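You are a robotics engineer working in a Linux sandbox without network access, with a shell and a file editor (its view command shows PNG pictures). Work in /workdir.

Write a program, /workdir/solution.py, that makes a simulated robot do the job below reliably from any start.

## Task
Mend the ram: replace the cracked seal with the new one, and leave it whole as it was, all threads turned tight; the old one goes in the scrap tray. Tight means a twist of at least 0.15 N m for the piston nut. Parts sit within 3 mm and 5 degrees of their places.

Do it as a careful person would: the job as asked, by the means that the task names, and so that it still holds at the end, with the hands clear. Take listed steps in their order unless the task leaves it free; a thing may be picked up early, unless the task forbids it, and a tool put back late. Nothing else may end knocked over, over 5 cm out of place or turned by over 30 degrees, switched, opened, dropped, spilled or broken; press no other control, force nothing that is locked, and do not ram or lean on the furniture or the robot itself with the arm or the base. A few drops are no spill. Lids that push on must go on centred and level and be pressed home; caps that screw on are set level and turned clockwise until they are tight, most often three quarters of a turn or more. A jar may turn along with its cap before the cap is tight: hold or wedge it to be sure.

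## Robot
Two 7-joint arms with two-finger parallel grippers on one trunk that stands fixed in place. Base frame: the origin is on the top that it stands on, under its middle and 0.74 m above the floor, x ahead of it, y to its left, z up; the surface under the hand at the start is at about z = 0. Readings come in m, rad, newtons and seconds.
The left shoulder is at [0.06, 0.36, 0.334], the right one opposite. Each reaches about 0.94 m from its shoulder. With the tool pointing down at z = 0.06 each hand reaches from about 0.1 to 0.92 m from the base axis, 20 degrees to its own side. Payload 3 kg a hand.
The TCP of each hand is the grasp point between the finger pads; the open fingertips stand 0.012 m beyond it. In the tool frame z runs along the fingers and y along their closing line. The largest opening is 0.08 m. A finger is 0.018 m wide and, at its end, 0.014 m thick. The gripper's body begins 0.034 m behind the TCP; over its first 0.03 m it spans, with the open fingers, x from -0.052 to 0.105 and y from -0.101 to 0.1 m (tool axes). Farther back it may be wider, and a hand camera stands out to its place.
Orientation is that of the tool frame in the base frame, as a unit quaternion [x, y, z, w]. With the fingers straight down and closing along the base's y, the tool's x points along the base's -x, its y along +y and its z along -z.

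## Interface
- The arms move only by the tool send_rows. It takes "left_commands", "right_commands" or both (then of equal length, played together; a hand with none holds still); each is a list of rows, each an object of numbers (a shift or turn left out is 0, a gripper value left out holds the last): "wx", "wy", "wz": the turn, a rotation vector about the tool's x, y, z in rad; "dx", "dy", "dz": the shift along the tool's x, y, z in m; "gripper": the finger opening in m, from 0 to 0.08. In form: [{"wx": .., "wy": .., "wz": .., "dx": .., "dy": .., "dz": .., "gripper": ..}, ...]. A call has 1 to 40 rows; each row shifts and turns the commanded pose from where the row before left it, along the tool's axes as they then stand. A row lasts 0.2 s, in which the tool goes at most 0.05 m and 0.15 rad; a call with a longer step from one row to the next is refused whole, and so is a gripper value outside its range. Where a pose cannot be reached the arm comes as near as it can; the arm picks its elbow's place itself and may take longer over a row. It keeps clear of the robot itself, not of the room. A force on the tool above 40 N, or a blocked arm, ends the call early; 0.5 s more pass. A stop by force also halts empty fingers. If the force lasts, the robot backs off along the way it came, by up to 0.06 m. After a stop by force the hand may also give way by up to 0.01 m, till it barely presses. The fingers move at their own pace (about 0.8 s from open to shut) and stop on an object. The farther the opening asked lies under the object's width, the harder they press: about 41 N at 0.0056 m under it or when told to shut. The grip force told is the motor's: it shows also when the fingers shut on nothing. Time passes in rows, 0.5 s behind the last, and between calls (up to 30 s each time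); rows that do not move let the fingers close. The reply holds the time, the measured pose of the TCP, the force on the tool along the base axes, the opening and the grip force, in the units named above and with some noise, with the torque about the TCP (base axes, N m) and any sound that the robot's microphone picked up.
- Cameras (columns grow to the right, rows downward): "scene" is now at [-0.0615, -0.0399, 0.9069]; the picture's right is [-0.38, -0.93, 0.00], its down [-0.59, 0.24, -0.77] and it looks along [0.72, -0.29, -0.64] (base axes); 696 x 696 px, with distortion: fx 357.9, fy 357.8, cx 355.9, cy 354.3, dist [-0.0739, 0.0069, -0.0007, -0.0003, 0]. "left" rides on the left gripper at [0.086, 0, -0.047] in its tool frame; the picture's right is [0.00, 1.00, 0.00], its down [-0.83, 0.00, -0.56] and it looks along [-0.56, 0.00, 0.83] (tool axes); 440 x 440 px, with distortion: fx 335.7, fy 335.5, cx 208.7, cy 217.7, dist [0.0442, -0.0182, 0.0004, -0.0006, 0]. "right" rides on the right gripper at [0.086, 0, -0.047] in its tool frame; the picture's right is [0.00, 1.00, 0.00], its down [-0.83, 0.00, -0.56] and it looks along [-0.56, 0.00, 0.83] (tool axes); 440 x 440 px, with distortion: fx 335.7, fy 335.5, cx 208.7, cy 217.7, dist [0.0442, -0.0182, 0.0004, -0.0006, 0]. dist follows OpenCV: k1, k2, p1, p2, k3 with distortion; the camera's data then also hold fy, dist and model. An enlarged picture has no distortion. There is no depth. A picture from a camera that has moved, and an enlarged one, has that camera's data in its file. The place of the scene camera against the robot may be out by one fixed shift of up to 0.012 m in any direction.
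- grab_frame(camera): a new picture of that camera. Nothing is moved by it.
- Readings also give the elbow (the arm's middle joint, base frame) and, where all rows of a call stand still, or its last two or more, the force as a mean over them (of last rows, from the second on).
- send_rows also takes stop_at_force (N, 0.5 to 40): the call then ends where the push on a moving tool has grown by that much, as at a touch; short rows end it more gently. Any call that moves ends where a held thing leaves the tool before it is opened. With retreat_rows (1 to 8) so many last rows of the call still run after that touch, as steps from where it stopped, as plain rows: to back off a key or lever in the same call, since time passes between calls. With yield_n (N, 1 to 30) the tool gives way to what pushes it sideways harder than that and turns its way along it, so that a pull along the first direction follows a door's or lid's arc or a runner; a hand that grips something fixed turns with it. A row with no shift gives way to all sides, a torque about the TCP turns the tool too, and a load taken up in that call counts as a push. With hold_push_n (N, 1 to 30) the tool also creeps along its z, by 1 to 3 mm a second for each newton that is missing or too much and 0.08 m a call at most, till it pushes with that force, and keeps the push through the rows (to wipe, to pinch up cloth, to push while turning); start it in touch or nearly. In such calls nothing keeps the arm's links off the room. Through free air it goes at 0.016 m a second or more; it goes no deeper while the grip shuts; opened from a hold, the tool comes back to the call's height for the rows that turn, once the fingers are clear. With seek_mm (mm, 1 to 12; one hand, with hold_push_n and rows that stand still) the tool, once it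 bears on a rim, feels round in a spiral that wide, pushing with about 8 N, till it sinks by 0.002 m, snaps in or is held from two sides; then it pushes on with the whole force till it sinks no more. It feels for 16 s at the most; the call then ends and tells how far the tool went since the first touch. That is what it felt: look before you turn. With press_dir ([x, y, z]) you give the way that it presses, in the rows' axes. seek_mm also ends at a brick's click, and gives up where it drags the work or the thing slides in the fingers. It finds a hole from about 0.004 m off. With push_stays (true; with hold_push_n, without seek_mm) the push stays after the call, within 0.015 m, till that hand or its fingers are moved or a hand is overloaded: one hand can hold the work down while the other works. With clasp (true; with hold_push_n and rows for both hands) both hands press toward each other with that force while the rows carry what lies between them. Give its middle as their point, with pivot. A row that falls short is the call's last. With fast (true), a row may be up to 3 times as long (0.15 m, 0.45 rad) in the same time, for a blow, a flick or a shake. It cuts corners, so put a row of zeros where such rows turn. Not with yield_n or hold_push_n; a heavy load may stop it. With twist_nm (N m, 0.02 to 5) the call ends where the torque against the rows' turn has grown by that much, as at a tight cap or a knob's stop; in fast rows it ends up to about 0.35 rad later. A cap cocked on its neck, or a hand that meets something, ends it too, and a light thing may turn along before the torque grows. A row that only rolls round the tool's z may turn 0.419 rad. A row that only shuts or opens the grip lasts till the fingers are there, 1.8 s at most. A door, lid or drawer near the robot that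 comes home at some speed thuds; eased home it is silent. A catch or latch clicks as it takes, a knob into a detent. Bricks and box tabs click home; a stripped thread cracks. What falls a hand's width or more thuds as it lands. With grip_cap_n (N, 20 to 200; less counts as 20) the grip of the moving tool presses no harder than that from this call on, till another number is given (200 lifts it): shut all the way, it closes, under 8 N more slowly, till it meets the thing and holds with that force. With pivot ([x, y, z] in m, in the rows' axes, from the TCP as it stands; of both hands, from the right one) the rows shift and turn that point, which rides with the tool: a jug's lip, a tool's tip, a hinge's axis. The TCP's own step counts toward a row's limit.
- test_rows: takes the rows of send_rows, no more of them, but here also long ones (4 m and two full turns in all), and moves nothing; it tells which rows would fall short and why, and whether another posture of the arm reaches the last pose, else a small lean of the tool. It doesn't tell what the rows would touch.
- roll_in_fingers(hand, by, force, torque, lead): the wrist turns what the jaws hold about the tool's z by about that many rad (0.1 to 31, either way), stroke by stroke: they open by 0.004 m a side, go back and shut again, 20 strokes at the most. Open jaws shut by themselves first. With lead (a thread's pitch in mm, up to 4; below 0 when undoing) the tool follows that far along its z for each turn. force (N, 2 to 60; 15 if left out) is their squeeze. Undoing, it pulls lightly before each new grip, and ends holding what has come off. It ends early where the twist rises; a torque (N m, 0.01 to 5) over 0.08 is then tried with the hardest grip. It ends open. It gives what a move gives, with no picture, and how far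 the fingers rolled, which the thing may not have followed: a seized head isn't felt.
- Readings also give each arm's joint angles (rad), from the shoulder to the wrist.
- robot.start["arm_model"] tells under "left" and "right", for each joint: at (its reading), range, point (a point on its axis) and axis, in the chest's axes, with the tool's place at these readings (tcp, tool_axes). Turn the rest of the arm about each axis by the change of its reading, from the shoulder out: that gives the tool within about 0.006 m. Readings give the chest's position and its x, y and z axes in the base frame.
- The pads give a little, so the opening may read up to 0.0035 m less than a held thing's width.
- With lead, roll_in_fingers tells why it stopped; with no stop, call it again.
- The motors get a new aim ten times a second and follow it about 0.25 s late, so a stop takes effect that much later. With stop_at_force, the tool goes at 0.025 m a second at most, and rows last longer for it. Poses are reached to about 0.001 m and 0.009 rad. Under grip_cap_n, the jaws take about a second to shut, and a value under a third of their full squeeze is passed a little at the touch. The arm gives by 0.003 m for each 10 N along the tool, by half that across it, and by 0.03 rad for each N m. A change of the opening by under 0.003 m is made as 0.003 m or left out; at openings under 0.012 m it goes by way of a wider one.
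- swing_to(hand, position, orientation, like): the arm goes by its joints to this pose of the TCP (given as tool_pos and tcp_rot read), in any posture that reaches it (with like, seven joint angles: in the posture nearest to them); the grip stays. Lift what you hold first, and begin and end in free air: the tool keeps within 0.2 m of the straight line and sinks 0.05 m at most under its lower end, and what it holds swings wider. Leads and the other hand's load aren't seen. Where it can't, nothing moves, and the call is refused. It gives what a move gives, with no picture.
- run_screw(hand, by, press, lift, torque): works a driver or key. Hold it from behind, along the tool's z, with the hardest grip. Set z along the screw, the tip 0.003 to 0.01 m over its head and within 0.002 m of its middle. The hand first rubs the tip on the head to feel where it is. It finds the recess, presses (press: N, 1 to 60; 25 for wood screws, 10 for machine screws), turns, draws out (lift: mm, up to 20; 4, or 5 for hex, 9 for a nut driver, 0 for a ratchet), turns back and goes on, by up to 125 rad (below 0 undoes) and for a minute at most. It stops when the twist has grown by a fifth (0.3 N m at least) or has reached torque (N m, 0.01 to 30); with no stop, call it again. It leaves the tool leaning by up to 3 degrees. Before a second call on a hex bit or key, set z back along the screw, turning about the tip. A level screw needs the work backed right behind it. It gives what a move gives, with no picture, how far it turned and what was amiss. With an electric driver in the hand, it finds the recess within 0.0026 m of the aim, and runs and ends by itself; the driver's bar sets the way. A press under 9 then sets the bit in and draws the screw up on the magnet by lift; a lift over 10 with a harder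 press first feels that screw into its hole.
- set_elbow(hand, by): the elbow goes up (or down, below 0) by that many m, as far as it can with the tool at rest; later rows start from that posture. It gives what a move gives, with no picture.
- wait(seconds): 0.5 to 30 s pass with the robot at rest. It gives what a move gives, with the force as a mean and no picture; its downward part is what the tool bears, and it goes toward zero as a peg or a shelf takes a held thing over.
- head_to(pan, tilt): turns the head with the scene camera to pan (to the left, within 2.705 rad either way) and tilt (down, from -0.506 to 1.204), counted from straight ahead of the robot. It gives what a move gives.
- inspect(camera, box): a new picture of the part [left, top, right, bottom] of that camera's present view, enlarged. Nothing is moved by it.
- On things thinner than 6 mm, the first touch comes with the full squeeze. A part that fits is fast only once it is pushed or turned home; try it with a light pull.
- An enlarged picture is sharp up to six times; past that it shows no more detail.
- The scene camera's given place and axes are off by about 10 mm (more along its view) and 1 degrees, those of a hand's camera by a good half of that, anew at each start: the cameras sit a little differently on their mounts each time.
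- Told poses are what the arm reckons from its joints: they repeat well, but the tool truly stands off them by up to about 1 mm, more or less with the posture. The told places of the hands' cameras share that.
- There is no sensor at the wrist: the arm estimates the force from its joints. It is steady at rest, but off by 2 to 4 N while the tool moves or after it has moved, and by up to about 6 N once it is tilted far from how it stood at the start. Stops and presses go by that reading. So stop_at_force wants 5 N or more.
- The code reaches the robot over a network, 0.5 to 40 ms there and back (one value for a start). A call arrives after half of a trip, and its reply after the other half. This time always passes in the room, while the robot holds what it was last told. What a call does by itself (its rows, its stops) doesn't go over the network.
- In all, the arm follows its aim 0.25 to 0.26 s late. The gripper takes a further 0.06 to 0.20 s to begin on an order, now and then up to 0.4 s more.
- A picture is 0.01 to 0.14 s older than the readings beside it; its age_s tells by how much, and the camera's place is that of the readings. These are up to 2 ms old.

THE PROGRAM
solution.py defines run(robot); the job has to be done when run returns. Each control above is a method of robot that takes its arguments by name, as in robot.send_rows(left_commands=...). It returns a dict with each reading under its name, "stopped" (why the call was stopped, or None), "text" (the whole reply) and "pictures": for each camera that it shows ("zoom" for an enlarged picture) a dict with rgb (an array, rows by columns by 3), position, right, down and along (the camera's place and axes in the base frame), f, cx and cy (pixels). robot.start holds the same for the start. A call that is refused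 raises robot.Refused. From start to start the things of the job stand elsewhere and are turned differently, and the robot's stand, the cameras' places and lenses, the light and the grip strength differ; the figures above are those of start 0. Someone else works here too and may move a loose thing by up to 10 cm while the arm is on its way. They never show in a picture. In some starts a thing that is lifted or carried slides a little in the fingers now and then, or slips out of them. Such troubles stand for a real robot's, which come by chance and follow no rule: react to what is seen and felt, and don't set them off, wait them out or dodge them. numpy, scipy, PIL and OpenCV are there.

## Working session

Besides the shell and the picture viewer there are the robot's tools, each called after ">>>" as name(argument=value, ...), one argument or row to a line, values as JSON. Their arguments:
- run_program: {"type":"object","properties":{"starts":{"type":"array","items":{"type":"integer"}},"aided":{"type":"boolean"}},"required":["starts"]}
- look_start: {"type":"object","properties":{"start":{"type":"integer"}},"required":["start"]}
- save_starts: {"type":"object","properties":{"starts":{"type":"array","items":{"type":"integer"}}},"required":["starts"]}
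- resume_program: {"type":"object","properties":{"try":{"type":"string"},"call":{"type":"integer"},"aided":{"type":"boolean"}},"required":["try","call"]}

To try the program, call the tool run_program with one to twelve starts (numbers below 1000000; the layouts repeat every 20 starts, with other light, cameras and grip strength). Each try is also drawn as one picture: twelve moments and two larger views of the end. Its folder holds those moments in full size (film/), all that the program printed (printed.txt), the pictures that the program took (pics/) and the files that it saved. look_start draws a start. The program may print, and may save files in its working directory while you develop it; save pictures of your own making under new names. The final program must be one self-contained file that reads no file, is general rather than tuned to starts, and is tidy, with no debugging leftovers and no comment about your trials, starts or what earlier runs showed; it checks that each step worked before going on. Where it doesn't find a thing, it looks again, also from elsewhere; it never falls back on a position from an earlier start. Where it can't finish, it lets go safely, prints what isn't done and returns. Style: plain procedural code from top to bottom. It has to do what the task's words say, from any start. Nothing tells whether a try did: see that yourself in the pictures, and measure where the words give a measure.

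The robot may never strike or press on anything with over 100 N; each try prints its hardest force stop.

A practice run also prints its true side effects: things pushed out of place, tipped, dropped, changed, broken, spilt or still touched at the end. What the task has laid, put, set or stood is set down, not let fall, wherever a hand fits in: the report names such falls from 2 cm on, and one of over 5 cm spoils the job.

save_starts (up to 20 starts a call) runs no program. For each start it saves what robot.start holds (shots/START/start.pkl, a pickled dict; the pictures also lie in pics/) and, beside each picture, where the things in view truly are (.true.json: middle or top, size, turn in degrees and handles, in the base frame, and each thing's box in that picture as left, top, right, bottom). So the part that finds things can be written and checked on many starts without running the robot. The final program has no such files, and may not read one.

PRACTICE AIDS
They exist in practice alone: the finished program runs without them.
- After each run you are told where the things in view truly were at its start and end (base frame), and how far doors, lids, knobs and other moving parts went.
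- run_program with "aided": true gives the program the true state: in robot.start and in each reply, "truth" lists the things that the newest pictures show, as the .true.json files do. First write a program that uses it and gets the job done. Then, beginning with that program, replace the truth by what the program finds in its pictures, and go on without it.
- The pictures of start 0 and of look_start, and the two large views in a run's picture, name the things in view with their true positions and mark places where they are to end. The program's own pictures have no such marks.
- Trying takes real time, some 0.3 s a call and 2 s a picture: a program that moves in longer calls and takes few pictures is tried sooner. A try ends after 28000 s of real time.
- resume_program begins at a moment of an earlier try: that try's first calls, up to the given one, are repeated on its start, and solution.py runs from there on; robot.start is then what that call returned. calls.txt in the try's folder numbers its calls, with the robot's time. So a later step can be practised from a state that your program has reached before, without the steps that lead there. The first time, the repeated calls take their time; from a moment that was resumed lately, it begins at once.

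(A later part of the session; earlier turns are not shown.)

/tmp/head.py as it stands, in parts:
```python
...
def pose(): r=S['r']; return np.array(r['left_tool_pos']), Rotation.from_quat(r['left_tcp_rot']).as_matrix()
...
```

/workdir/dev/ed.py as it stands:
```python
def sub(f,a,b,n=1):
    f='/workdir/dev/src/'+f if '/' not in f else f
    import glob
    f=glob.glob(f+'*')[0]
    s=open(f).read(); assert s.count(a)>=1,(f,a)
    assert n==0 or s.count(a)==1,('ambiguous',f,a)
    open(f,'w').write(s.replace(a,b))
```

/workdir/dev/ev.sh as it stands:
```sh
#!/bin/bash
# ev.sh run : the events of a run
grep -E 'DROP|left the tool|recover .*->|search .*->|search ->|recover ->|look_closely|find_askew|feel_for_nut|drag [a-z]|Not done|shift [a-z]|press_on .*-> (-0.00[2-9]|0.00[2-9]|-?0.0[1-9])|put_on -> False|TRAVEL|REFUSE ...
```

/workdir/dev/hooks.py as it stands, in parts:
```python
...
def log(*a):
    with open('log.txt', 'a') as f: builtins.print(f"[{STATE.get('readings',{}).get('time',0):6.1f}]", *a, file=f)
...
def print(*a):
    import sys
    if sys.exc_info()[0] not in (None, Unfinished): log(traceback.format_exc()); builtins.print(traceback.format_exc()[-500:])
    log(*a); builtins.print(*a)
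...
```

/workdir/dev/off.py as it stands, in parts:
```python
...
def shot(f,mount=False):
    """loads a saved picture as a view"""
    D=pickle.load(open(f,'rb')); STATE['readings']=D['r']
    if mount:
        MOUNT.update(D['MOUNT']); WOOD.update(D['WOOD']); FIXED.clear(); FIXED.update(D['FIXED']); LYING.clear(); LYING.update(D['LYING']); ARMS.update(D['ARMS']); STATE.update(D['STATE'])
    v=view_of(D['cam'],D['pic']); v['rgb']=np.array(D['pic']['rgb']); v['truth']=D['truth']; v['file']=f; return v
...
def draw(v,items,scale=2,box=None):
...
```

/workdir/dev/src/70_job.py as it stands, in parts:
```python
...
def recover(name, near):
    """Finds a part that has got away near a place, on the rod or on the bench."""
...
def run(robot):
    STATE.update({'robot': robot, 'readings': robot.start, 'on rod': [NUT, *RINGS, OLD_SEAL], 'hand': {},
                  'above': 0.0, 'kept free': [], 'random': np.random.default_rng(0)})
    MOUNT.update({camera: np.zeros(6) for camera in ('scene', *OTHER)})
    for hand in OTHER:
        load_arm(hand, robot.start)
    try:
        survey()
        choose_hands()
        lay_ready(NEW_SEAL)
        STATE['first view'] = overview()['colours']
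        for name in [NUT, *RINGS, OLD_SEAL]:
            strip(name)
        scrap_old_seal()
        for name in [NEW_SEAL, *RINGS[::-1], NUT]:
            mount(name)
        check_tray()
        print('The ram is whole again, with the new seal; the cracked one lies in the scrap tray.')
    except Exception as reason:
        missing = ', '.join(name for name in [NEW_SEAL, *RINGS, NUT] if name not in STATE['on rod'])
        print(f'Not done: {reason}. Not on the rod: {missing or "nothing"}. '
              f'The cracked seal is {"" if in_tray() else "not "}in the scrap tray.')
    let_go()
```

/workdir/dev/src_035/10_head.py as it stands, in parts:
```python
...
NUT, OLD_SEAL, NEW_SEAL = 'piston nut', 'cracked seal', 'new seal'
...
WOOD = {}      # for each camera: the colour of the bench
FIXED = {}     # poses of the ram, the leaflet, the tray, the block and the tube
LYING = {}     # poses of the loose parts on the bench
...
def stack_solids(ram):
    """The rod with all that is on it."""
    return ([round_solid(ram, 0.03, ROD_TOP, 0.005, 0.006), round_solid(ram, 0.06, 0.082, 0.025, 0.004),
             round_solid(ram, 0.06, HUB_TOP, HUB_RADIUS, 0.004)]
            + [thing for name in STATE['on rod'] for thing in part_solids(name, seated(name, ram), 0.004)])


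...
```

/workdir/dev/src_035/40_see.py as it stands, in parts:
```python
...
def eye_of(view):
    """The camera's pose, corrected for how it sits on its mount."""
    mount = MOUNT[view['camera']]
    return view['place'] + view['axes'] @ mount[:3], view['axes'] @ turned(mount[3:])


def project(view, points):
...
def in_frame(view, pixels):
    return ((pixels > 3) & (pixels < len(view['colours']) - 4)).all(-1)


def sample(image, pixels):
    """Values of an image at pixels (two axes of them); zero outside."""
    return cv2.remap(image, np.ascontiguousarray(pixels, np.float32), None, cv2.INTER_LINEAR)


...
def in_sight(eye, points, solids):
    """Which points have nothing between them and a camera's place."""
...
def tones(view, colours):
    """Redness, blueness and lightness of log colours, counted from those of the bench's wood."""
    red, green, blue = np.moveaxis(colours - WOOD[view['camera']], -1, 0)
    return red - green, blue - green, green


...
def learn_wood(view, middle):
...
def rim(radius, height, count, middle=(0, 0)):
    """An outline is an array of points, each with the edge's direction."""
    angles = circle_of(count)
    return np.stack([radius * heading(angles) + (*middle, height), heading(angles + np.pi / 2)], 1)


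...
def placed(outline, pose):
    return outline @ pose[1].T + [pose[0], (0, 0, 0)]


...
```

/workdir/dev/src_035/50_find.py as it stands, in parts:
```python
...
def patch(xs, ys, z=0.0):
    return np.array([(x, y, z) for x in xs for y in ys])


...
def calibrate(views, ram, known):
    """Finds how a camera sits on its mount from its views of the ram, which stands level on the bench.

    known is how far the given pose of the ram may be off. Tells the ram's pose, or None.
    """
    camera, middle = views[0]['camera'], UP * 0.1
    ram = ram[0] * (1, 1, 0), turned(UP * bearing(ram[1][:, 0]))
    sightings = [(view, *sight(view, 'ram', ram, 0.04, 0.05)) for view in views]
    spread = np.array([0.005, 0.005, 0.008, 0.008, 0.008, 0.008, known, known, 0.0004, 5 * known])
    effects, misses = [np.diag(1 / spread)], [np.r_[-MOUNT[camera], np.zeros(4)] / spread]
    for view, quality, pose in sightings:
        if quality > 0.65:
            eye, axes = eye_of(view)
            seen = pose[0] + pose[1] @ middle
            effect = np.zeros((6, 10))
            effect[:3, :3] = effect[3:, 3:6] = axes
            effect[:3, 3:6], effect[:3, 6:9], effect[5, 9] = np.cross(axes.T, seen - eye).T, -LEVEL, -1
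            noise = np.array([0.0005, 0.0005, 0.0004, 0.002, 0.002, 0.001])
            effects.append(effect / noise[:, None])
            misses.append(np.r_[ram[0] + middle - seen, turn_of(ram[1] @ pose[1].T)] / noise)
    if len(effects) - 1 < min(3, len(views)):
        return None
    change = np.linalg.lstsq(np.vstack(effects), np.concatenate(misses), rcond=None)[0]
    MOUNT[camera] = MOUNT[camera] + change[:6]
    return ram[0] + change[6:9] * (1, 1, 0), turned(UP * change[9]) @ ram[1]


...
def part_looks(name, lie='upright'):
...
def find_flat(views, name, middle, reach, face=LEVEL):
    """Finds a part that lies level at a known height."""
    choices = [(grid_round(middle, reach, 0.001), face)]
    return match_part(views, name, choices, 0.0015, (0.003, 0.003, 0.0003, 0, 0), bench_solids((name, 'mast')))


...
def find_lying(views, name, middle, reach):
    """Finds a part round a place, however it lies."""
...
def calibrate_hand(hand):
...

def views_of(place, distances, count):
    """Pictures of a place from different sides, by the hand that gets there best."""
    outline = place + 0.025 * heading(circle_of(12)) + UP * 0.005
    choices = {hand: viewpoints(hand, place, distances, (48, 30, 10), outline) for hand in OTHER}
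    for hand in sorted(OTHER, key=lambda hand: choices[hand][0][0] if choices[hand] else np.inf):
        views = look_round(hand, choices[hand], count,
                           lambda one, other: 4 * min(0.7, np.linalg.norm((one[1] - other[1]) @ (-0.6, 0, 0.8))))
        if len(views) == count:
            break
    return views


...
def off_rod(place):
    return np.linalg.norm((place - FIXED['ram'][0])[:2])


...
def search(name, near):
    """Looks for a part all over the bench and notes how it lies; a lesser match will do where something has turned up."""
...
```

```bash
cd /workdir && dev/ev.sh 048_start500013 130; grep -n "40 N\|above 40\|over 40" runs/048_start500028/log.txt runs/048_start500030/log.txt | cut -c1-250
```

```text
[109.9] look_closely new seal [0.467 -0.045 0.014] -> (0.940 ([0.467 -0.045 0.014 ] tilt22)) TRUE [0.467, -0.046, 0.014] y-32.0 t2
[109.9] shift new seal (right 0.837) @71
[677.3] look_closely new seal [0.806 -0.011 0.007] -> (0.000 None) TRUE [0.399, -0.077, 0.005] y-31.0 t0
[686.5] look_closely new seal [0.619 -0.061 0.007 ] -> (0.351 ([0.625 -0.068 0.024] tilt69)) TRUE [0.399, -0.077, 0.005] y-31.0 t0
[703.0] look_closely new seal [0.694 -0.062 0.007 ] -> (0.000 None) TRUE [0.399, -0.077, 0.005] y-31.0 t0
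[728.6] look_closely new seal [0.399 -0.075 0.005 ] -> (0.902 ([0.398 -0.075 0.005] tilt0)) TRUE [0.399, -0.077, 0.005] y-31.0 t0
[728.6] recover -> None TRUE [0.399, -0.077, 0.005] y-31.0 t0
[728.6] pick -> None TRUE [0.399, -0.077, 0.005] y-31.0 t0
[767.5] look_closely new seal [0.806 -0.011 0.007] -> (0.000 None) TRUE [0.399, -0.077, 0.005] y-31.0 t0
[776.6] look_closely new seal [0.619 -0.061 0.007 ] -> (0.354 ([0.624 -0.074 0.024 ] tilt69)) TRUE [0.399, -0.077, 0.005] y-31.0 t
[794.0] look_closely new seal [0.693 -0.064 0.007 ] -> (0.000 None) TRUE [0.399, -0.077, 0.005] y-31.0 t0
[818.6] look_closely new seal [0.399 -0.075 0.005 ] -> (0.894 ([0.398 -0.075 0.005] tilt0)) TRUE [0.399, -0.077, 0.005] y-31.0 t0
[818.6] recover -> None TRUE [0.399, -0.077, 0.005] y-31.0 t0
[818.6] pick -> None TRUE [0.399, -0.077, 0.005] y-31.0 t0
[858.8] look_closely new seal [0.806 -0.011 0.007] -> (0.000 None) TRUE [0.399, -0.077, 0.005] y-31.0 t0
[867.9] look_closely new seal [0.619 -0.061 0.007 ] -> (0.344 ([0.625 -0.069 0.024] tilt69)) TRUE [0.399, -0.077, 0.005] y-31.0 t0
[881.7] look_closely new seal [0.693 -0.061 0.007 ] -> (0.000 None) TRUE [0.399, -0.077, 0.005] y-31.0 t0
[908.0] look_closely new seal [0.399 -0.075 0.005 ] -> (0.899 ([0.398 -0.075 0.005] tilt0)) TRUE [0.399, -0.077, 0.005] y-31.0 t0
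[908.0] recover -> None TRUE [0.399, -0.077, 0.005] y-31.0 t0
[908.0] pick -> None TRUE [0.399, -0.077, 0.005] y-31.0 t0
[908.0] shift new seal (right 0.837) @463
[954.3] look_closely new seal [0.806 -0.011 0.007] -> (0.000 None) TRUE [0.399, -0.077, 0.005] y-31.0 t0
[963.5] look_closely new seal [0.618 -0.062 0.007 ] -> (0.337 ([0.625 -0.071 0.025] tilt69)) TRUE [0.399, -0.077, 0.005] y-31.0 t0
[980.7] look_closely new seal [0.693 -0.064 0.007 ] -> (0.000 None) TRUE [0.399, -0.077, 0.005] y-31.0 t0
[1006.0] look_closely new seal [0.399 -0.075 0.005 ] -> (0.897 ([0.398 -0.075 0.005] tilt0)) TRUE [0.399, -0.077, 0.005] y-31.0 t0
[1006.0] recover -> None TRUE [0.399, -0.077, 0.005] y-31.0 t0
[1006.0] pick -> None TRUE [0.399, -0.077, 0.005] y-31.0 t0
[1047.5] look_closely new seal [0.806 -0.011 0.007] -> (0.000 None) TRUE [0.399, -0.077, 0.005] y-31.0 t0
[1056.3] look_closely new seal [0.619 -0.061 0.007 ] -> (0.362 ([0.625 -0.068 0.024] tilt69)) TRUE [0.399, -0.077, 0.005] y-31.0 t
[1073.0] look_closely new seal [0.694 -0.062 0.007 ] -> (0.000 None) TRUE [0.399, -0.077, 0.005] y-31.0 t0
[1098.7] look_closely new seal [0.399 -0.075 0.005 ] -> (0.884 ([0.398 -0.075 0.005] tilt0)) TRUE [0.399, -0.077, 0.005] y-31.0 t0
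[1098.7] recover -> None TRUE [0.399, -0.077, 0.005] y-31.0 t0
[1098.7] pick -> None TRUE [0.399, -0.077, 0.005] y-31.0 t0
[1140.1] look_closely new seal [0.652 -0.209 0.007] -> (0.000 None) TRUE [0.399, -0.077, 0.005] y-31.0 t0
[1151.7] look_closely new seal [0.806 -0.011 0.007] -> (0.000 None) TRUE [0.399, -0.077, 0.005] y-31.0 t0
[1160.8] look_closely new seal [0.618 -0.062 0.007 ] -> (0.358 ([0.625 -0.069 0.024] tilt69)) TRUE [0.399, -0.077, 0.005] y-31.0 t
[1177.4] look_closely new seal [0.693 -0.064 0.007 ] -> (0.000 None) TRUE [0.399, -0.077, 0.005] y-31.0 t0
[1203.7] look_closely new seal [0.399 -0.075 0.005 ] -> (0.901 ([0.398 -0.075 0.005] tilt0)) TRUE [0.399, -0.077, 0.005] y-31.0 t0
[1203.7] recover -> None TRUE [0.399, -0.077, 0.005] y-31.0 t0
[1203.7] pick -> None TRUE [0.399, -0.077, 0.005] y-31.0 t0
[1242.6] look_closely new seal [0.806 -0.011 0.007] -> (0.000 None) TRUE [0.399, -0.077, 0.005] y-31.0 t0
[1251.8] look_closely new seal [0.619 -0.061 0.007 ] -> (0.345 ([0.606 -0.022 0.005 ] tilt0)) TRUE [0.399, -0.077, 0.005] y-31.0 t
[1268.8] look_closely new seal [0.694 -0.062 0.007 ] -> (0.000 None) TRUE [0.399, -0.077, 0.005] y-31.0 t0
[1293.8] look_closely new seal [0.399 -0.075 0.005 ] -> (0.881 ([0.398 -0.075 0.005] tilt0)) TRUE [0.399, -0.077, 0.005] y-31.0 t0
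[1293.8] recover -> None TRUE [0.399, -0.077, 0.005] y-31.0 t0
[1293.8] pick -> None TRUE [0.399, -0.077, 0.005] y-31.0 t0
[1293.8] shift new seal (right 0.837) @684
[1826.7] look_closely cracked seal [0.766 -0.037 0.009 ] -> (0.935 ([0.766 -0.037 0.009] tilt0)) TRUE [0.766, -0.039, 0.009] y8.0 
runs/048_start500028/log.txt:214:[ 830.4]    #427 send_rows: stopped in row 12 (right hand): the force on the tool passed its limit at 40 N (the readings are from after the stop); the commanded pose is now the measured one
runs/048_start500028/log.txt:215:[ 830.4]       W #427 12 {'stop_at_force': 40} p [ 0.2795 -0.2136  0.1065] held None F [1.4, -0.6, 4.2] T [-0.04, 0.17, -0.25] op 0.0412 0.0 seal TRUE [0.276, -0.219, 0.087] y40.0 t0 body TRUE [0.276, -0.219, 0.083] y
runs/048_start500030/log.txt:149:[ 653.1]    #323 send_rows: stopped in row 9 (right hand): the force on the tool passed its limit at 40 N (the readings are from after the stop); the commanded pose is now the measured one
```

```bash
cd /workdir && sed -n 140,156p runs/048_start500030/log.txt | sed 's/  */ /g' | cut -c1-230; echo; awk '/mount new seal/{f=1} f' runs/048_start500013/log.txt | grep -v "swing\|find_lying" | sed 's/  */ /g' | cut -c1-220 | head -12; grep -E "find_flat.*new seal|close_on.*new seal|pick new" runs/048_start500013/log.txt | sed 's/  */ /g' | cut -c1-200 | awk '$1 ~ /\[/' | grep -v "0.0000 None" | tail -50 | grep -A1 "pick new" | grep -v "^--"; ls runs/048_start500013/*pick*
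```

```text
[ 630.9] first_reached (<right c0.3 az-105 l16 [0.1755 0.1257 0.0165]> <right c0.5 az150 l16 [0.1757 0.125 0.0165]> ..20) -> <right c0.3 az-105 l16 [0.1755 0.1257 0.0165]> 10s
[ 630.9] pick cracked seal <right c0.3 az-105 l16 [0.1755 0.1257 0.0165]> @307
[ 630.9] find_flat (#57) cracked seal [0.1754 0.1253 0.005 ] -> (0.8737 ([0.1749 0.1253 0.0049] tilt0)) TRUE [0.174, 0.125, 0.005] y149.0 t0 
[ 636.4] close_on right cracked seal ([0.1749 0.1253 0.0049] tilt0) -> True TRUE [0.175, 0.125, 0.005] y149.0 t0 p[0.1754 0.1257 0.0168] op0.0496 F[-1.1, 0.0, 1.8] 4s
[ 637.9] pick -> right TRUE [0.175, 0.125, 0.055] y149.0 t0 8s
[ 637.9] over_tray right @313
[ 645.0] first_reached (<right c2.0 az153 l16 [ 0.4031 -0.5612 0.021 ]> <right c2.1 az153 l16 [ 0.3924 -0.5557 0.021 ]> ..100) -> <right c2.0 az153 l16 [ 0.4031 -0.5612 0.021 ]> 10s
[ 646.9] first_reached (<right c1.5 az149 l16 [ 0.4044 -0.5622 0.021 ]> <right c1.6 az149 l16 [ 0.3941 -0.5562 0.021 ]> ..100) -> <right c1.5 az149 l16 [ 0.4044 -0.5622 0.021 ]> 5s
[ 646.9] over_tray -> <right c1.5 az149 l16 [ 0.4044 -0.5622 0.021 ]> TRUE [0.404, -0.562, 0.099] y44.0 t0 p[ 0.4045 -0.5618 0.1111] op0.0495 F[0.4, 0.8, 1.5] 17s
[ 653.1] #323 send_rows: stopped in row 9 (right hand): the force on the tool passed its limit at 40 N (the readings are from after the stop); the commanded pose is now the measured one
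[ 653.1] bear_down right 0.0139 5 -> -0.0002 TRUE [0.403, -0.562, 0.009] y44.0 t0 p[ 0.4038 -0.5625 0.0208] op0.0495 F[-0.7, 0.8, -0.6] 
[ 655.7] find_flat (#60) cracked seal [ 0.4033 -0.5622 0.009 ] -> (0.8750 ([ 0.4037 -0.562 0.009 ] tilt0)) TRUE [0.403, -0.562, 0.009] y44.0 t0 
[ 655.7] set_down <right c1.5 az149 l16 [ 0.4044 -0.5622 0.021 ]> 0.0040 -> True 12s
[ 655.7] scrap_old_seal -> None 47s
[ 655.7] mount new seal @326
[ 659.3] swing right ([ 0.1155 -0.8479 0.4069] tilt174) -> True p[ 0.1146 -0.8479 0.4072] op0.0595 F[0.8, -0.3, 2.0] 
[ 667.5] swing left ([ 0.1269 -0.0985 0.0668] tilt132) -> True p[ 0.1264 -0.0981 0.0665] op0.0658 F[1.0, 0.4, -0.6] 7s

[ 647.6] mount new seal @305
[ 653.6] first_reached (<right c0.3 az-45 l48 [ 0.3972 -0.073 0.0168]> <right c0.3 az-30 l48 [ 0.3967 -0.0736 0.0168]> ..12) -> <right c0.3 az-45 l48 [ 0.3972 -0.073 0.0168]> 5s
[ 653.6] pick new seal <right c0.3 az-45 l48 [ 0.3972 -0.073 0.0168]> @309
[ 653.6] find_flat (#50) new seal [ 0.3992 -0.075 0.0051] -> (0.5352 ([ 0.3985 -0.0751 0.0051] tilt0)) TRUE [0.399, -0.077, 0.005] y-31.0 t0 
[ 653.6] recover new seal [ 0.3992 -0.075 0.0051] @310
[ 656.3] search new seal [ 0.3992 -0.075 0.0051] @312
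[ 677.3] look_closely new seal [ 0.806 -0.011 0.007] -> (0.0000 None) TRUE [0.399, -0.077, 0.005] y-31.0 t0 12s
[ 686.5] find_flat (#54 #55) new seal [ 0.6169 -0.0638 0.005 ] -> (0.2101 ([ 0.6102 -0.0628 0.005 ] tilt0)) TRUE [0.399, -0.077, 0.005] y-31.0 t0 
[ 686.5] look_closely new seal [ 0.619 -0.0619 0.007 ] -> (0.3513 ([ 0.6252 -0.0685 0.0249] tilt69)) TRUE [0.399, -0.077, 0.005] y-31.0 t0 15s
[ 703.0] look_closely new seal [ 0.6949 -0.0627 0.007 ] -> (0.0000 None) TRUE [0.399, -0.077, 0.005] y-31.0 t0 16s
[ 710.2] find_flat (#59) new seal [ 0.399 -0.0754 0.005 ] -> (0.9694 ([ 0.399 -0.0755 0.005 ] tilt0)) TRUE [0.399, -0.077, 0.005] y-31.0 t0 
[ 728.6] find_flat (#60 #61) new seal [ 0.3984 -0.0762 0.005 ] -> (0.9020 ([ 0.3988 -0.0755 0.0051] tilt0)) TRUE [0.399, -0.077, 0.005] y-31.0 t0 
[ 130.2] pick new seal <right c1.7 az-149 l13 [ 0.4642 -0.0449 0.025 ]> @75
[ 134.8] close_on right new seal ([ 0.4688 -0.0446 0.0139] tilt22) -> True TRUE [0.467, -0.046, 0.014] y-32.0 t22 p[ 0.4653 -0.0441 0.0246] op0.0499 F[0.9, 0.9, 0.2] 3s
[ 653.6] pick new seal <right c0.3 az-45 l48 [ 0.3972 -0.073 0.0168]> @309
[ 653.6] find_flat (#50) new seal [ 0.3992 -0.075 0.0051] -> (0.5352 ([ 0.3985 -0.0751 0.0051] tilt0)) TRUE [0.399, -0.077, 0.005] y-31.0 t0 
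[ 744.8] pick new seal <right c0.3 az-30 l48 [ 0.3963 -0.074 0.0168]> @363
[ 744.8] find_flat (#62) new seal [ 0.3988 -0.0755 0.0051] -> (0.5352 ([ 0.3988 -0.0748 0.0051] tilt0)) TRUE [0.399, -0.077, 0.005] y-31.0 t0 
[ 836.3] pick new seal <right c0.3 az-30 l48 [ 0.396 -0.0742 0.0168]> @417
[ 836.3] find_flat (#74) new seal [ 0.3985 -0.0757 0.0051] -> (0.5636 ([ 0.3989 -0.0748 0.0051] tilt0)) TRUE [0.399, -0.077, 0.005] y-31.0 t0 
[ 932.4] pick new seal <right c-0.1 az-38 l48 [ 0.3964 -0.0739 0.0178]> @470
[ 932.4] find_flat (#86) new seal [ 0.3987 -0.0757 0.0051] -> (0.5011 ([ 0.3988 -0.075 0.0051] tilt0)) TRUE [0.399, -0.077, 0.005] y-31.0 t0 
[1023.9] pick new seal <right c0.3 az-30 l48 [ 0.3961 -0.0743 0.0168]> @523
[1023.9] find_flat (#98) new seal [ 0.3986 -0.0758 0.0051] -> (0.5011 ([ 0.3987 -0.075 0.0051] tilt0)) TRUE [0.399, -0.077, 0.005] y-31.0 t0 
[1115.7] pick new seal <right c0.3 az-30 l48 [ 0.3962 -0.0743 0.0168]> @577
[1115.7] find_flat (#110) new seal [ 0.3987 -0.0757 0.0051] -> (0.4841 ([ 0.3986 -0.0751 0.0051] tilt0)) TRUE [0.399, -0.077, 0.005] y-31.0 t0 
[1220.4] pick new seal <right c0.3 az-30 l48 [ 0.3961 -0.0741 0.0168]> @638
[1220.4] find_flat (#124) new seal [ 0.3986 -0.0756 0.0051] -> (0.4955 ([ 0.3987 -0.0751 0.0051] tilt0)) TRUE [0.399, -0.077, 0.005] y-31.0 t0 
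[1311.5] pick new seal <left c-0.0 az30 l36 [ 0.3973 -0.0765 0.0181]> @688
[1311.5] find_flat (#136) new seal [ 0.3986 -0.0757 0.0051] -> (0.6757 ([ 0.3981 -0.0758 0.0051] tilt0)) TRUE [0.399, -0.077, 0.005] y-31.0 t0 
[1346.6] pick new seal <right c0.3 az-45 l48 [ 0.3968 -0.1482 0.0168]> @713
[1346.6] find_flat (#138) new seal [ 0.3989 -0.1503 0.0051] -> (0.6556 ([ 0.3992 -0.1495 0.0051] tilt0)) TRUE [0.399, -0.151, 0.005] y-62.0 t0 
runs/048_start500013/s028_pick.pkl
runs/048_start500013/s047_pick.pkl
runs/048_start500013/s050_pick.pkl
runs/048_start500013/s062_pick.pkl
runs/048_start500013/s074_pick.pkl
runs/048_start500013/s086_pick.pkl
runs/048_start500013/s098_pick.pkl
runs/048_start500013/s110_pick.pkl
runs/048_start500013/s124_pick.pkl
runs/048_start500013/s136_pick.pkl
runs/048_start500013/s138_pick.pkl
runs/048_start500013/s141_pick.pkl
runs/048_start500013/s144_pick.pkl
runs/048_start500013/s147_pick.pkl
runs/048_start500013/s149_pick.pkl
runs/048_start500013/s152_pick.pkl
runs/048_start500013/s155_pick.pkl
runs/048_start500013/s158_pick.pkl
```

```bash
cd /workdir && cat > /tmp/v1.py <<'EOF'
exec(open('/workdir/dev/off.py').read())
ims=[]
for n in ('050','136','138'):
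    v=shot(f'/workdir/runs/048_start500013/s{n}_pick.pkl',True)
    q,p=find_flat([v],NEW_SEAL,LYING[NEW_SEAL][0],0.012); print(n,q,p[0])
    ims.append(cv2.resize(v['rgb'],(440,440)))
    ims.append(cv2.resize(draw(v,[placed(part_looks(NEW_SEAL)[0],p)],3,(p[0],0.04)),(440,440)))
cv2.imwrite('/workdir/v/a.png',cv2.cvtColor(np.vstack([np.hstack(ims[0::2]),np.hstack(ims[1::2])]),cv2.COLOR_RGB2BGR))
EOF
python /tmp/v1.py; cat dev/src/40_see.py
```

```text
050 0.535227275707505 [ 0.398 -0.075  0.005]
136 0.675665610401254 [ 0.398 -0.076  0.005]
138 0.6556080390106548 [ 0.399 -0.149  0.005]


# ---------------------------------------------------------------- pictures

def picture(camera, box=None):
    """A new picture as log colours, with its camera and what of the hand is in the way."""
    reply = call('grab_frame', camera=camera) if box is None else call('inspect', camera=camera, box=box)
    return view_of(camera, next(iter(reply['pictures'].values())))


def view_of(camera, shot):
    colours = np.log(cv2.GaussianBlur(np.asarray(shot['rgb'], np.float32), (0, 0), 0.8) + 12)
    screens = [] if camera == 'scene' else finger_boxes(pose_of(camera), opening_of(camera) - 0.003)
    return dict(camera=camera, colours=colours, focal=np.array([shot['f'], shot.get('fy', shot['f'])]),
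                centre=np.array([shot['cx'], shot['cy']]), lens=np.array(shot.get('dist', [0.0] * 5)),
                place=np.array(shot['position']), screens=screens, fields={},
                axes=turned(turn_of(np.column_stack([shot['right'], shot['down'], shot['along']]))))


def eye_of(view):
    """The camera's pose, corrected for how it sits on its mount."""
    mount = MOUNT[view['camera']]
    return view['place'] + view['axes'] @ mount[:3], view['axes'] @ turned(mount[3:])


def project(view, points):
    place, axes = eye_of(view)
    local = (points - place) @ axes
    depth = np.maximum(local[..., 2], 0.01)
    x, y = np.clip(local[..., 0] / depth, -1.6, 1.6), np.clip(local[..., 1] / depth, -1.6, 1.6)
    k1, k2, p1, p2, _ = view['lens']
    square = x * x + y * y
    swell = 1 + square * (k1 + k2 * square)
    return np.stack([x * swell + 2 * p1 * x * y + p2 * (square + 2 * x * x),
                     y * swell + 2 * p2 * x * y + p1 * (square + 2 * y * y)], -1) * view['focal'] + view['centre']


def in_frame(view, pixels):
    return ((pixels > 3) & (pixels < len(view['colours']) - 4)).all(-1)


def sample(image, pixels):
    """Values of an image at pixels (two axes of them); zero outside."""
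    return cv2.remap(image, np.ascontiguousarray(pixels, np.float32), None, cv2.INTER_LINEAR)


def pixels_per_metre(view, place):
    eye = eye_of(view)
    return view['focal'][0] / max((place - eye[0]) @ eye[1][:, 2], 0.05)


def close_up(place, radius, view):
    """An enlarged picture from the head of what lies round a place in a full one."""
    size = len(view['colours'])
    half = np.clip(radius * pixels_per_metre(view, place), size / 12, size / 2)
    middle = np.clip(project(view, place), half, size - half)
    return picture('scene', [int(value) for value in (*(middle - half), *(middle + half))])


def in_sight(eye, points, solids):
    """Which points have nothing between them and a camera's place."""
    length = np.linalg.norm(eye - points, axis=-1)
    way, free = (eye - points) / length[:, None], np.ones(len(points), bool)
    for thing in solids:
        size = np.linalg.norm(thing['half'] + [thing['radius'], thing['radius'], 0])
        nearest = ((thing['middle'] - points) * way).sum(1)
        near = free & (np.linalg.norm(points + way * nearest[:, None] - thing['middle'], axis=1) < size)
        if near.any():
            steps = np.clip(nearest[near, None] + np.linspace(-size, size, 60), 0.001, length[near, None])
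            free[near] = (distance(points[near, None] + steps[..., None] * way[near, None], thing) > -0.0004).all(1)
    return free


def tones(view, colours):
    """Redness, blueness and lightness of log colours, counted from those of the bench's wood."""
    red, green, blue = np.moveaxis(colours - WOOD[view['camera']], -1, 0)
    return red - green, blue - green, green


def has_colour(view, colour):
    """A picture that is 1 where the view has a colour."""
    if colour not in view['fields']:
        red, blue, light = tones(view, cv2.GaussianBlur(view['colours'], (0, 0), 0.8))
        grey = (red < -0.1) & (red > -0.4) & (blue > 0.15) & (blue < 0.5)
        view['fields'][colour] = {
            'wood': (np.abs(red - 0.02) < 0.12) & (blue > -0.2) & (blue < 0.15) & (np.abs(light + 0.1) < 0.6),
            'blue': blue - red > 0.8, 'azure': (blue - red > 0.8) * np.where(blue + light > 0.5, 1, 0.4),
            'red': (red > 0.28) & (blue > 0.08),
            'orange': (red > 0.3) & (blue < 0.0),
            'brass': (red > -0.1) & (red < 0.3) & (blue < -0.08) | (red < -0.05) & (blue < 0.1) & (light > 0.15),
            'tan': (np.abs(red - 0.02) < 0.07) & (blue < -0.04) & (blue > -0.2) & (light > -0.6),
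            'steel': grey, 'dark': (red < -0.1) & (blue > 0.15) & (light < -0.25),
            'white': grey & (light > -0.15)}[colour].astype(np.float32)
    return view['fields'][colour]


def learn_wood(view, middle):
    spots = grid_round(middle, 0.3, 0.01)
    pixels = project(view, spots)
    colours = sample(view['colours'], pixels[None])[0][in_frame(view, pixels)]
    warmth = colours[:, 0] - colours[:, 2]
    low, high = np.percentile(warmth, (50, 90))
    WOOD[view['camera']] = np.median(colours[(warmth >= low) & (warmth <= high)], 0)


def grid_round(middle, radius, step):
    ticks = np.arange(-round(radius / step), round(radius / step) + 1) * step
    spots = np.stack(np.broadcast_arrays(ticks[:, None], ticks[None], 0.0), -1).reshape(-1, 3)
    return middle + spots[np.linalg.norm(spots, axis=1) <= radius + 1e-9]


# ---------------------------------------------------------------- outlines, and laying them on pictures

def rim(radius, height, count, middle=(0, 0)):
    """An outline is an array of points, each with the edge's direction."""
    angles = circle_of(count)
    return np.stack([radius * heading(angles) + (*middle, height), heading(angles + np.pi / 2)], 1)


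def polygon(corners, count):
    corners = np.array(corners, float)
    sides = np.roll(corners, -1, 0) - corners
    points = corners[:, None] + sides[:, None] * np.linspace(0.12, 0.88, count)[:, None]
    return np.stack([points, np.broadcast_to(unit(sides)[:, None], points.shape)], 2).reshape(-1, 2, 3)


def oblong(x, y, height, count, middle=(0, 0)):
    return polygon(np.array([(x, y, 0), (-x, y, 0), (-x, -y, 0), (x, -y, 0)]) + (*middle, height), count)


def hexagon(height, count):
    return polygon(NUT_FLATS / np.sqrt(3) * heading(circle_of(6) + np.pi / 6) + UP * height, count)


def placed(outline, pose):
    return outline @ pose[1].T + [pose[0], (0, 0, 0)]


def outline_in(view, outline, pose):
    """An outline may be a function of where the camera stands, in the thing's own axes."""
    return outline((view['place'] - pose[0]) @ pose[1]) if callable(outline) else outline


def edge_field(view, blur):
    """How clearly, and which way, edges run at each pixel (as a doubled angle)."""
    if blur not in view['fields']:
        down, across = np.gradient(view['colours'], axis=(0, 1))
        xx, yy, xy = (across * across).sum(2), (down * down).sum(2), (across * down).sum(2)
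        field = np.dstack([yy - xx, -2 * xy]) / (xx + yy + EDGE ** 2)[..., None]
        view['fields'][blur] = cv2.GaussianBlur(field, (0, 0), blur)
    return view['fields'][blur]


def edge_scores(view, outline, places, axes, slack):
    """For one turn and many places: how well an outline lies on edges, give or take some slack."""
    field = edge_field(view, round(max(0.6, 0.5 * slack * pixels_per_metre(view, places.mean(0))), 1))
    points, along = np.moveaxis(outline_in(view, outline, (places.mean(0), axes)) @ axes.T, 1, 0)
    scores = []
    for first in range(0, len(places), 4000):
        spots = places[first:first + 4000, None] + points
        pixels = project(view, spots)
        x, y = np.moveaxis(unit(project(view, spots + 1e-3 * along) - pixels), -1, 0)
        found = sample(field, pixels)
        scores.append((found[..., 0] * (x * x - y * y) + found[..., 1] * 2 * x * y).mean(1))
    return np.concatenate(scores)


def colour_shares(view, colour, points, places):
    """For many places: the share of some points round each that show a colour; a few may be out of the frame."""
    shares = [[]]
    for first in range(0, len(places), 4000):
        pixels = project(view, places[first:first + 4000, None] + points)
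        inside = in_frame(view, pixels)
        shares.append((sample(has_colour(view, colour), pixels) * inside).mean(1) / np.maximum(inside.mean(1), 0.65))
    return np.concatenate(shares)


def on_near_face(view, points, place, axes):
    """Points of a thing's top, turned with it; of its underside where that faces the camera."""
    return points * (1, 1, np.copysign(1, (view['place'] - place) @ axes[:, 2])) @ axes.T


def colour_scores(view, patches, places, axes):
    """A patch is a colour, points of a thing that show it, and the share of them that has to."""
    return np.mean([colour_shares(view, colour, on_near_face(view, points, places[0], axes), places)
                    for colour, points, _ in patches], 0)


def best_poses(views, outline, patches, choices, slack, count, apart):
    """The few poses, some way apart, that lay an outline and its colours best. A choice is (places, axes)."""
    ranked = []
    for places, axes in choices:
        for colour, points, share in patches:
            if len(places):
                places = places[colour_shares(views[0], colour, on_near_face(views[0], points, places[0], axes), places) > share]
        if len(places):
            scores = sum(edge_scores(view, outline, places, axes, slack) + 0.5 * colour_scores(view, patches, places, axes)
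                         for view in views)
            ranked += [(scores[k], (places[k], axes)) for k in np.argsort(-scores)[:20]]
    poses = []
    for _, pose in sorted(ranked, key=lambda entry: -entry[0]):
        if len(poses) < count and all(np.linalg.norm(pose[0] - other[0])
                                      + 0.025 * np.linalg.norm(pose[1][:, 2] - other[1][:, 2]) > apart for other in poses):
            poses.append(pose)
    return poses


def match_edges(view, outline, reach):
    """For each point of an outline: the nearest clear edge across it, its normal and its strength."""
    pixels = project(view, outline[:, 0])
    along = unit(project(view, outline[:, 0] + 1e-4 * outline[:, 1]) - pixels)
    normals = along[:, ::-1] * (1, -1)
    steps = np.arange(-reach - 1, reach + 1.01, 0.5)
    across = np.clip(pixels[:, None] + steps[:, None] * normals[:, None], 0, len(view['colours']) - 1)
    profile = sample(view['colours'], across)
    slope = np.linalg.norm(profile[:, 2:] - profile[:, :-2], axis=2)
    sideways = np.linalg.norm(sample(view['colours'], across + along[:, None] / 2)
                              - sample(view['colours'], across - along[:, None] / 2), axis=2)
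    peak = (slope[:, 1:-1] >= np.maximum(slope[:, :-2], slope[:, 2:])) & (slope[:, 1:-1] > 1.7 * sideways[:, 2:-2])
    index = np.argmax(peak * np.sqrt(np.minimum(slope[:, 1:-1], 6 * EDGE)) * np.exp(-(steps[2:-2] / reach) ** 2), 1)
    each = np.arange(len(index))
    before, strength, after = (slope[each, index + k] for k in range(3))
    offset = steps[index + 2] + np.clip(0.25 * (before - after) / np.minimum(before - 2 * strength + after, -1e-6), -0.5, 0.5)
    return pixels + offset[:, None] * normals, normals, strength * peak[each, index]


def fit(views, outline, body, pose, spread, slack, solids=(), frame=LEVEL):
    """Lays an outline on the edges of some views, and tells the pose, the share of the outline in
    sight that found an edge, and the share in sight.

    body(pose) gives the solids of the thing itself; spread is how far the pose may be off (shift
    and turn, in the axes of frame); slack is how far away edges are sought at first. Of several
    views each may see the thing a little aside.
    """
    spread = np.r_[spread, np.full(3 * len(views), 0.0007 * (len(views) > 1))]
    free, change = np.flatnonzero(spread), np.zeros(len(spread))
    outlines = [outline_in(view, outline, pose) for view in views]

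    def pose_with(change, k=None):
        aside = 0 if k is None else change[6 + 3 * k:9 + 3 * k]
        return pose[0] + frame @ change[:3] + aside, turned(frame @ change[3:6]) @ pose[1]

    def misses(change):
        return np.concatenate([((project(views[k], placed(outlines[k][seen], pose_with(change, k))[:, 0]) - targets) * normals).sum(1)
                               for k, seen, targets, normals, _, _ in matches])

    for share in (1, 0.7, 0.45, 0.25, 0, 0):
        matches = []
        for k, view in enumerate(views):
            edges = placed(outlines[k], pose_with(change, k))
            seen = in_frame(view, project(view, edges[:, 0]))
            seen[seen] = in_sight(eye_of(view)[0], edges[seen, 0], [*body(pose_with(change, k)), *solids, *view['screens']])
            if seen.any():
                reach = max(2.0, round(max(share * slack, 0.0007) * pixels_per_metre(view, pose[0])))
                matches.append((k, seen, *match_edges(view, edges[seen], reach), np.full(seen.sum(), reach)))
        if not matches:
            return pose, 0.0, 0.0
        strength, reach = (np.concatenate([match[k] for match in matches]) for k in (4, 5))
        for _ in range(3):
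            miss = misses(change)
            effect = np.column_stack([(misses(change + 1e-5 * np.eye(len(change))[k]) - miss) / 1e-5 for k in free])
            weight = np.minimum(strength / (2 * EDGE), 1) ** 2 / (1 + (3.5 * miss / reach) ** 2) / reach ** 2
            change[free] -= np.linalg.solve(effect.T @ (effect * weight[:, None]) + np.diag(spread[free] ** -2),
                                            effect.T @ (weight * miss) + change[free] / spread[free] ** 2)
    found = (np.abs(misses(change)) < 0.5 * reach) & (strength > 0.8 * EDGE)
    return pose_with(change), found.mean(), len(found) / sum(map(len, outlines))


def best_of(results):
    return max(results, key=lambda result: result[0])


def match(views, looks, body, choices, slack, spread, solids, frame=LEVEL):
    """Finds a thing among some choices of pose; tells how well it matches (from 0 to 1) and its pose."""
    outline, patches = looks[:2]
    results = [(0.0, None)]
    for start in best_poses(views, outline, patches, choices, slack, 2 + 2 * len(views), 1.5 * slack):
        pose, found, seen = fit(views, outline, body, start, spread, 1.3 * slack, solids, frame)
        results.append((min(1, 3 * seen) * (found + colour_scores(views[0], patches, pose[0][None], pose[1])[0]) / 2, pose))
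    return best_of(results)
```

View /workdir/v/a.png

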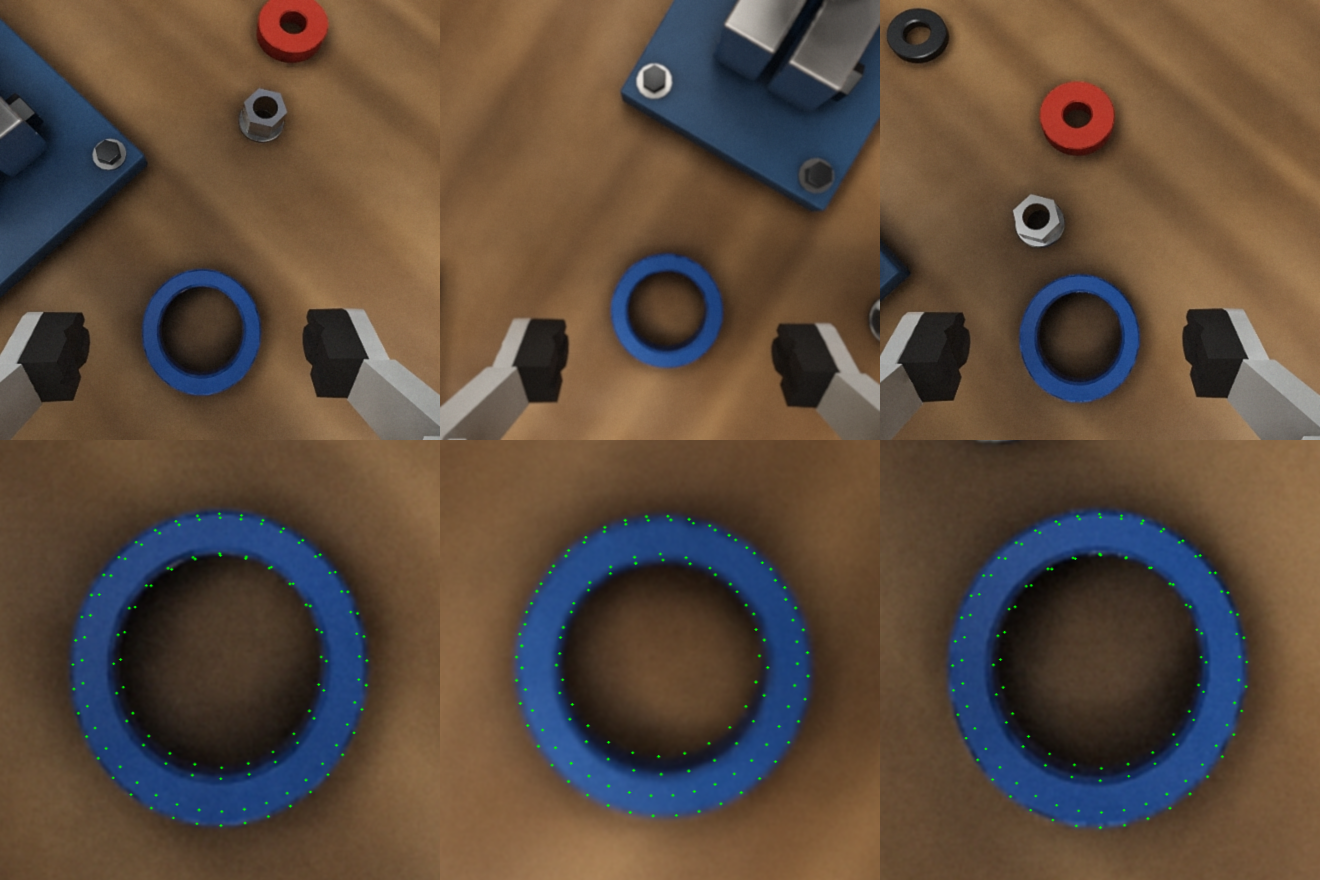

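```bash
cd /workdir && cat > /tmp/v2.py <<'EOF'
exec(open('/workdir/dev/off.py').read())
rows=[]
files=sorted(glob.glob('/workdir/runs/04[58]_*/s*.pkl')+glob.glob('/workdir/runs/03[46]_*/s*.pkl'))
print(len(files))
import random; random.seed(0)
files=[f for f in files if any(k in f for k in ('pick','line_up','set_down','views_of','sightings','overview'))]
random.shuffle(files)
for f in files[:1500]:
    try: v=shot(f,True)
    except Exception as e: continue
    if v['camera'] not in WOOD or 'ram' not in FIXED: continue
    T={t['name']:t for t in v['truth']}
    red,blue,light=tones(v,cv2.GaussianBlur(v['colours'],(0,0),0.8))
    im=np.dstack([red,blue,light]).astype(np.float32)
    def take(pts,kind):
        px=project(v,pts); ok=in_frame(v,px)&in_sight(eye_of(v)[0],pts,v['screens']+stack_solids(FIXED['ram']))
        s=sample(im,px[None])[0][ok]; s=s[s[:,1]-s[:,0]>0.8]
        if len(s)>5: rows.append((kind,v['camera']=='scene',*np.median(s,0),f))
    t=T.get('new seal')
    if t and t.get('tilt',0)<3 and 'centre' in t and off_rod(np.array(t['centre']))>0.03 or t and t['centre'][2]>0.12:
        take(np.array(t['centre'])+rim(0.022,0.005,24)[:,0],0)
    ram=FIXED['ram']; take(ram[0]+patch((-0.052,-0.025,0,0.025,0.052),(-0.042,0.042),0.012)@ram[1].T,1)
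pickle.dump(rows,open('/tmp/rows.pkl','wb'))
A=np.array([r[:5] for r in rows],float)
for sc in (0,1):
  for kind in (0,1):
    B=A[(A[:,0]==kind)&(A[:,1]==sc)][:,2:]
    if len(B):
        print('scene' if sc else 'hand',['seal','base'][kind],len(B))
        for nm,x in (('red',B[:,0]),('blue',B[:,1]),('light',B[:,2]),('blue+light',B[:,1]+B[:,2]),('2blue+light',2*B[:,1]+B[:,2])): print('   ',nm,np.percentile(x,(0,1,5,50,95,99,100)))
EOF
python /tmp/v2.py
```

```text
3807
hand seal 249
    red [-0.93  -0.922 -0.885 -0.782 -0.597 -0.537 -0.497]
    blue [0.642 0.657 0.732 0.864 0.916 0.926 0.928]
    light [-0.836 -0.773 -0.576 -0.105  0.214  0.298  0.45 ]
    blue+light [0.041 0.099 0.277 0.757 0.97  1.051 1.092]
    2blue+light [0.918 0.948 1.165 1.606 1.805 1.868 1.891]
hand base 332
    red [-0.751 -0.66  -0.624 -0.571 -0.509 -0.467 -0.408]
    blue [0.515 0.574 0.604 0.639 0.676 0.726 0.849]
    light [-0.675 -0.567 -0.454 -0.244 -0.098 -0.05   0.018]
    blue+light [0.066 0.095 0.192 0.387 0.533 0.577 0.647]
    2blue+light [0.717 0.757 0.837 1.016 1.183 1.263 1.31 ]
scene seal 111
    red [-0.811 -0.81  -0.766 -0.454 -0.354 -0.349 -0.348]
    blue [0.551 0.554 0.568 0.674 0.811 0.856 0.856]
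    light [-0.376 -0.362 -0.291 -0.198  0.036  0.049  0.082]
    blue+light [0.206 0.214 0.363 0.47  0.813 0.858 0.859]
    2blue+light [0.773 0.79  0.938 1.147 1.647 1.685 1.703]
scene base 256
    red [-0.616 -0.614 -0.591 -0.536 -0.49  -0.446 -0.376]
    blue [0.495 0.531 0.564 0.594 0.653 0.663 0.665]
    light [-0.51  -0.439 -0.419 -0.279 -0.198 -0.141 -0.123]
    blue+light [0.064 0.161 0.19  0.323 0.403 0.462 0.48 ]
    2blue+light [0.637 0.715 0.79  0.934 1.011 1.079 1.086]
```

```bash
cd /workdir && cat > /tmp/e4.py <<'EOF'
import sys; sys.path.insert(0,'/workdir/dev')
from ed import sub
sub('40_see',"""'blue': blue - red > 0.8, 'azure': (blue - red > 0.8) * np.where(blue + light > 0.5, 1, 0.4),""",
"""'blue': blue - red > 0.8,
            'azure': (blue - red > 0.8) * np.where((blue > 0.71) | (blue + light > 0.5), 1, 0.4),""")
EOF
python /tmp/e4.py; cat > /tmp/q.py <<'EOF'
import glob,re,collections,numpy as np
Q=collections.defaultdict(list)
for f in glob.glob('/workdir/runs/0[34][0-9]_*/log.txt'):
    L=open(f).read().split('\n')
    for i,l in enumerate(L):
        m=re.search(r'find_(flat|held) \(?#\d+\)? ([a-z ]+?) [\[(].*?-> \(([0-9.]+) ',l)
        if not m: continue
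        kind='held' if m[1]=='held' else 'pick' if ' pick ' in L[i-1] else 'set' if i+1<len(L) and 'set_down' in L[i+1] else None
        if kind and float(m[3])>0: Q[kind,m[2]].append((float(m[3]),f.split('/')[3]))
for k in sorted(Q):
    q=np.array([x[0] for x in Q[k]]); print(k,len(q),np.round(np.percentile(q,(0,1,3,10,50)),2),[x[1] for x in sorted(Q[k])[:2]])
EOF
python /tmp/q.py
```

```text
('held', 'backing ring') 120 [0.59 0.63 0.65 0.71 0.8 ] ['034_start250', '031_start103']
('held', 'buffer ring') 96 [0.8  0.85 0.88 0.9  0.94] ['031_start112', '031_start103']
('held', 'cushion sleeve') 83 [0.83 0.84 0.86 0.9  0.95] ['032_start213', '032_start211']
('held', 'guide ring') 112 [0.71 0.75 0.79 0.82 0.89] ['030_start1', '034_start247']
('held', 'new seal') 177 [0.62 0.62 0.64 0.67 0.73] ['045_start500015', '045_start15321']
('held', 'piston nut') 97 [0.69 0.69 0.87 0.92 0.99] ['032_start211', '032_start211']
('held', 'piston plate') 86 [0.75 0.78 0.79 0.83 0.89] ['030_start10', '031_start111']
('held', 'thick washer') 84 [0.84 0.85 0.85 0.87 0.92] ['034_start249', '031_start106']
('pick', 'backing ring') 85 [0.79 0.82 0.82 0.84 0.87] ['034_start246', '031_start112']
('pick', 'buffer ring') 76 [0.86 0.87 0.88 0.9  0.94] ['032_start218', '032_start202']
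('pick', 'cracked seal') 100 [0.74 0.75 0.77 0.79 0.83] ['045_start500006', '048_start500006']
('pick', 'cushion sleeve') 65 [0.3  0.64 0.85 0.86 0.92] ['030_start11', '031_start106']
('pick', 'guide ring') 76 [0.85 0.85 0.86 0.87 0.91] ['048_start440004', '030_start10']
('pick', 'new seal') 116 [0.48 0.5  0.52 0.71 0.82] ['048_start500013', '048_start500013']
('pick', 'piston nut') 87 [0.59 0.71 0.73 0.79 0.9 ] ['030_start16', '030_start10']
('pick', 'piston plate') 68 [0.83 0.83 0.84 0.88 0.93] ['034_start247', '030_start10']
('pick', 'thick washer') 65 [0.27 0.64 0.86 0.88 0.93] ['030_start16', '048_start440004']
('set', 'backing ring') 99 [0.74 0.8  0.82 0.84 0.88] ['045_start500006', '030_start11']
('set', 'buffer ring') 89 [0.85 0.87 0.88 0.91 0.93] ['036_start440004', '030_start10']
('set', 'cracked seal') 167 [0.77 0.8  0.83 0.86 0.9 ] ['031_start104', '034_start247']
('set', 'cushion sleeve') 83 [0.81 0.81 0.84 0.87 0.92] ['034_start241', '031_start106']
('set', 'guide ring') 94 [0.85 0.86 0.86 0.88 0.91] ['045_start500018', '031_start115']
('set', 'new seal') 75 [0.68 0.72 0.76 0.8  0.84] ['032_start224', '036_start770007']
('set', 'piston nut') 97 [0.74 0.76 0.78 0.84 0.93] ['032_start202', '030_start10']
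('set', 'piston plate') 85 [0.78 0.83 0.85 0.89 0.93] ['030_start10', '034_start249']
('set', 'thick washer') 85 [0.85 0.85 0.87 0.89 0.92] ['048_start440004', '036_start990007']
```

```bash
cd /workdir && cat > /tmp/e5.py <<'EOF'
import sys; sys.path.insert(0,'/workdir/dev')
from ed import sub
sub('60_handle',"""    if quality < 0.6:
        recover(name, known[0])""","""    if quality < 0.45 or (quality < 0.6 and np.linalg.norm(pose[0] - known[0]) > 0.002):
        recover(name, known[0])""")
sub('70_job',"return 38 if name == NEW_SEAL else 15","return 35 if name == NEW_SEAL else 15")
EOF
python /tmp/e5.py; cat > /tmp/v3.py <<'EOF'
exec(open('/workdir/dev/off.py').read())
for n in ('050','086','110','136','138'):
    v=shot(f'/workdir/runs/048_start500013/s{n}_pick.pkl',True)
    q,p=find_flat([v],NEW_SEAL,LYING[NEW_SEAL][0],0.012); print(n,round(q,2),p[0])
# false matches of the seal on the vise, old and new rule
import random; random.seed(1)
files=sorted(glob.glob('/workdir/runs/04[58]_*/s*calibrate_hand.pkl')); random.shuffle(files)
qs=[]
for f in files[:30]:
    v=shot(f,True)
    if v['camera'] not in WOOD: learn_wood(v,FIXED['ram'][0])
    T={t['name']:t for t in v['truth']}
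    ram=FIXED['ram'][0]; q,p=find_lying([v],NEW_SEAL,ram,0.09)
    true=T.get('new seal') and p is not None and np.linalg.norm(p[0]-T['new seal']['centre'])<0.02
    qs.append((round(float(q),2),bool(true)))
print(sorted(qs))
EOF
python /tmp/v3.py
```

```text
050 0.84 [ 0.398 -0.075  0.005]
086 0.8 [ 0.399 -0.075  0.005]
110 0.78 [ 0.399 -0.075  0.005]
136 0.78 [ 0.398 -0.076  0.005]
138 0.82 [ 0.399 -0.149  0.005]
[(0.27, False), (0.28, False), (0.36, False), (0.39, False), (0.39, False), (0.42, False), (0.43, False), (0.44, False), (0.44, False), (0.45, False), (0.48, False), (0.48, False), (0.49, False), (0.49, False), (0.52, False), (0.55, False), (0.55, False), (0.56, False), (0.56, False), (0.58, False), (0.58, False), (0.58, False), (0.58, False), (0.59, False), (0.59, False), (0.63, False), (0.65, False), (0.96, True), (0.97, True), (0.99, True)]
```

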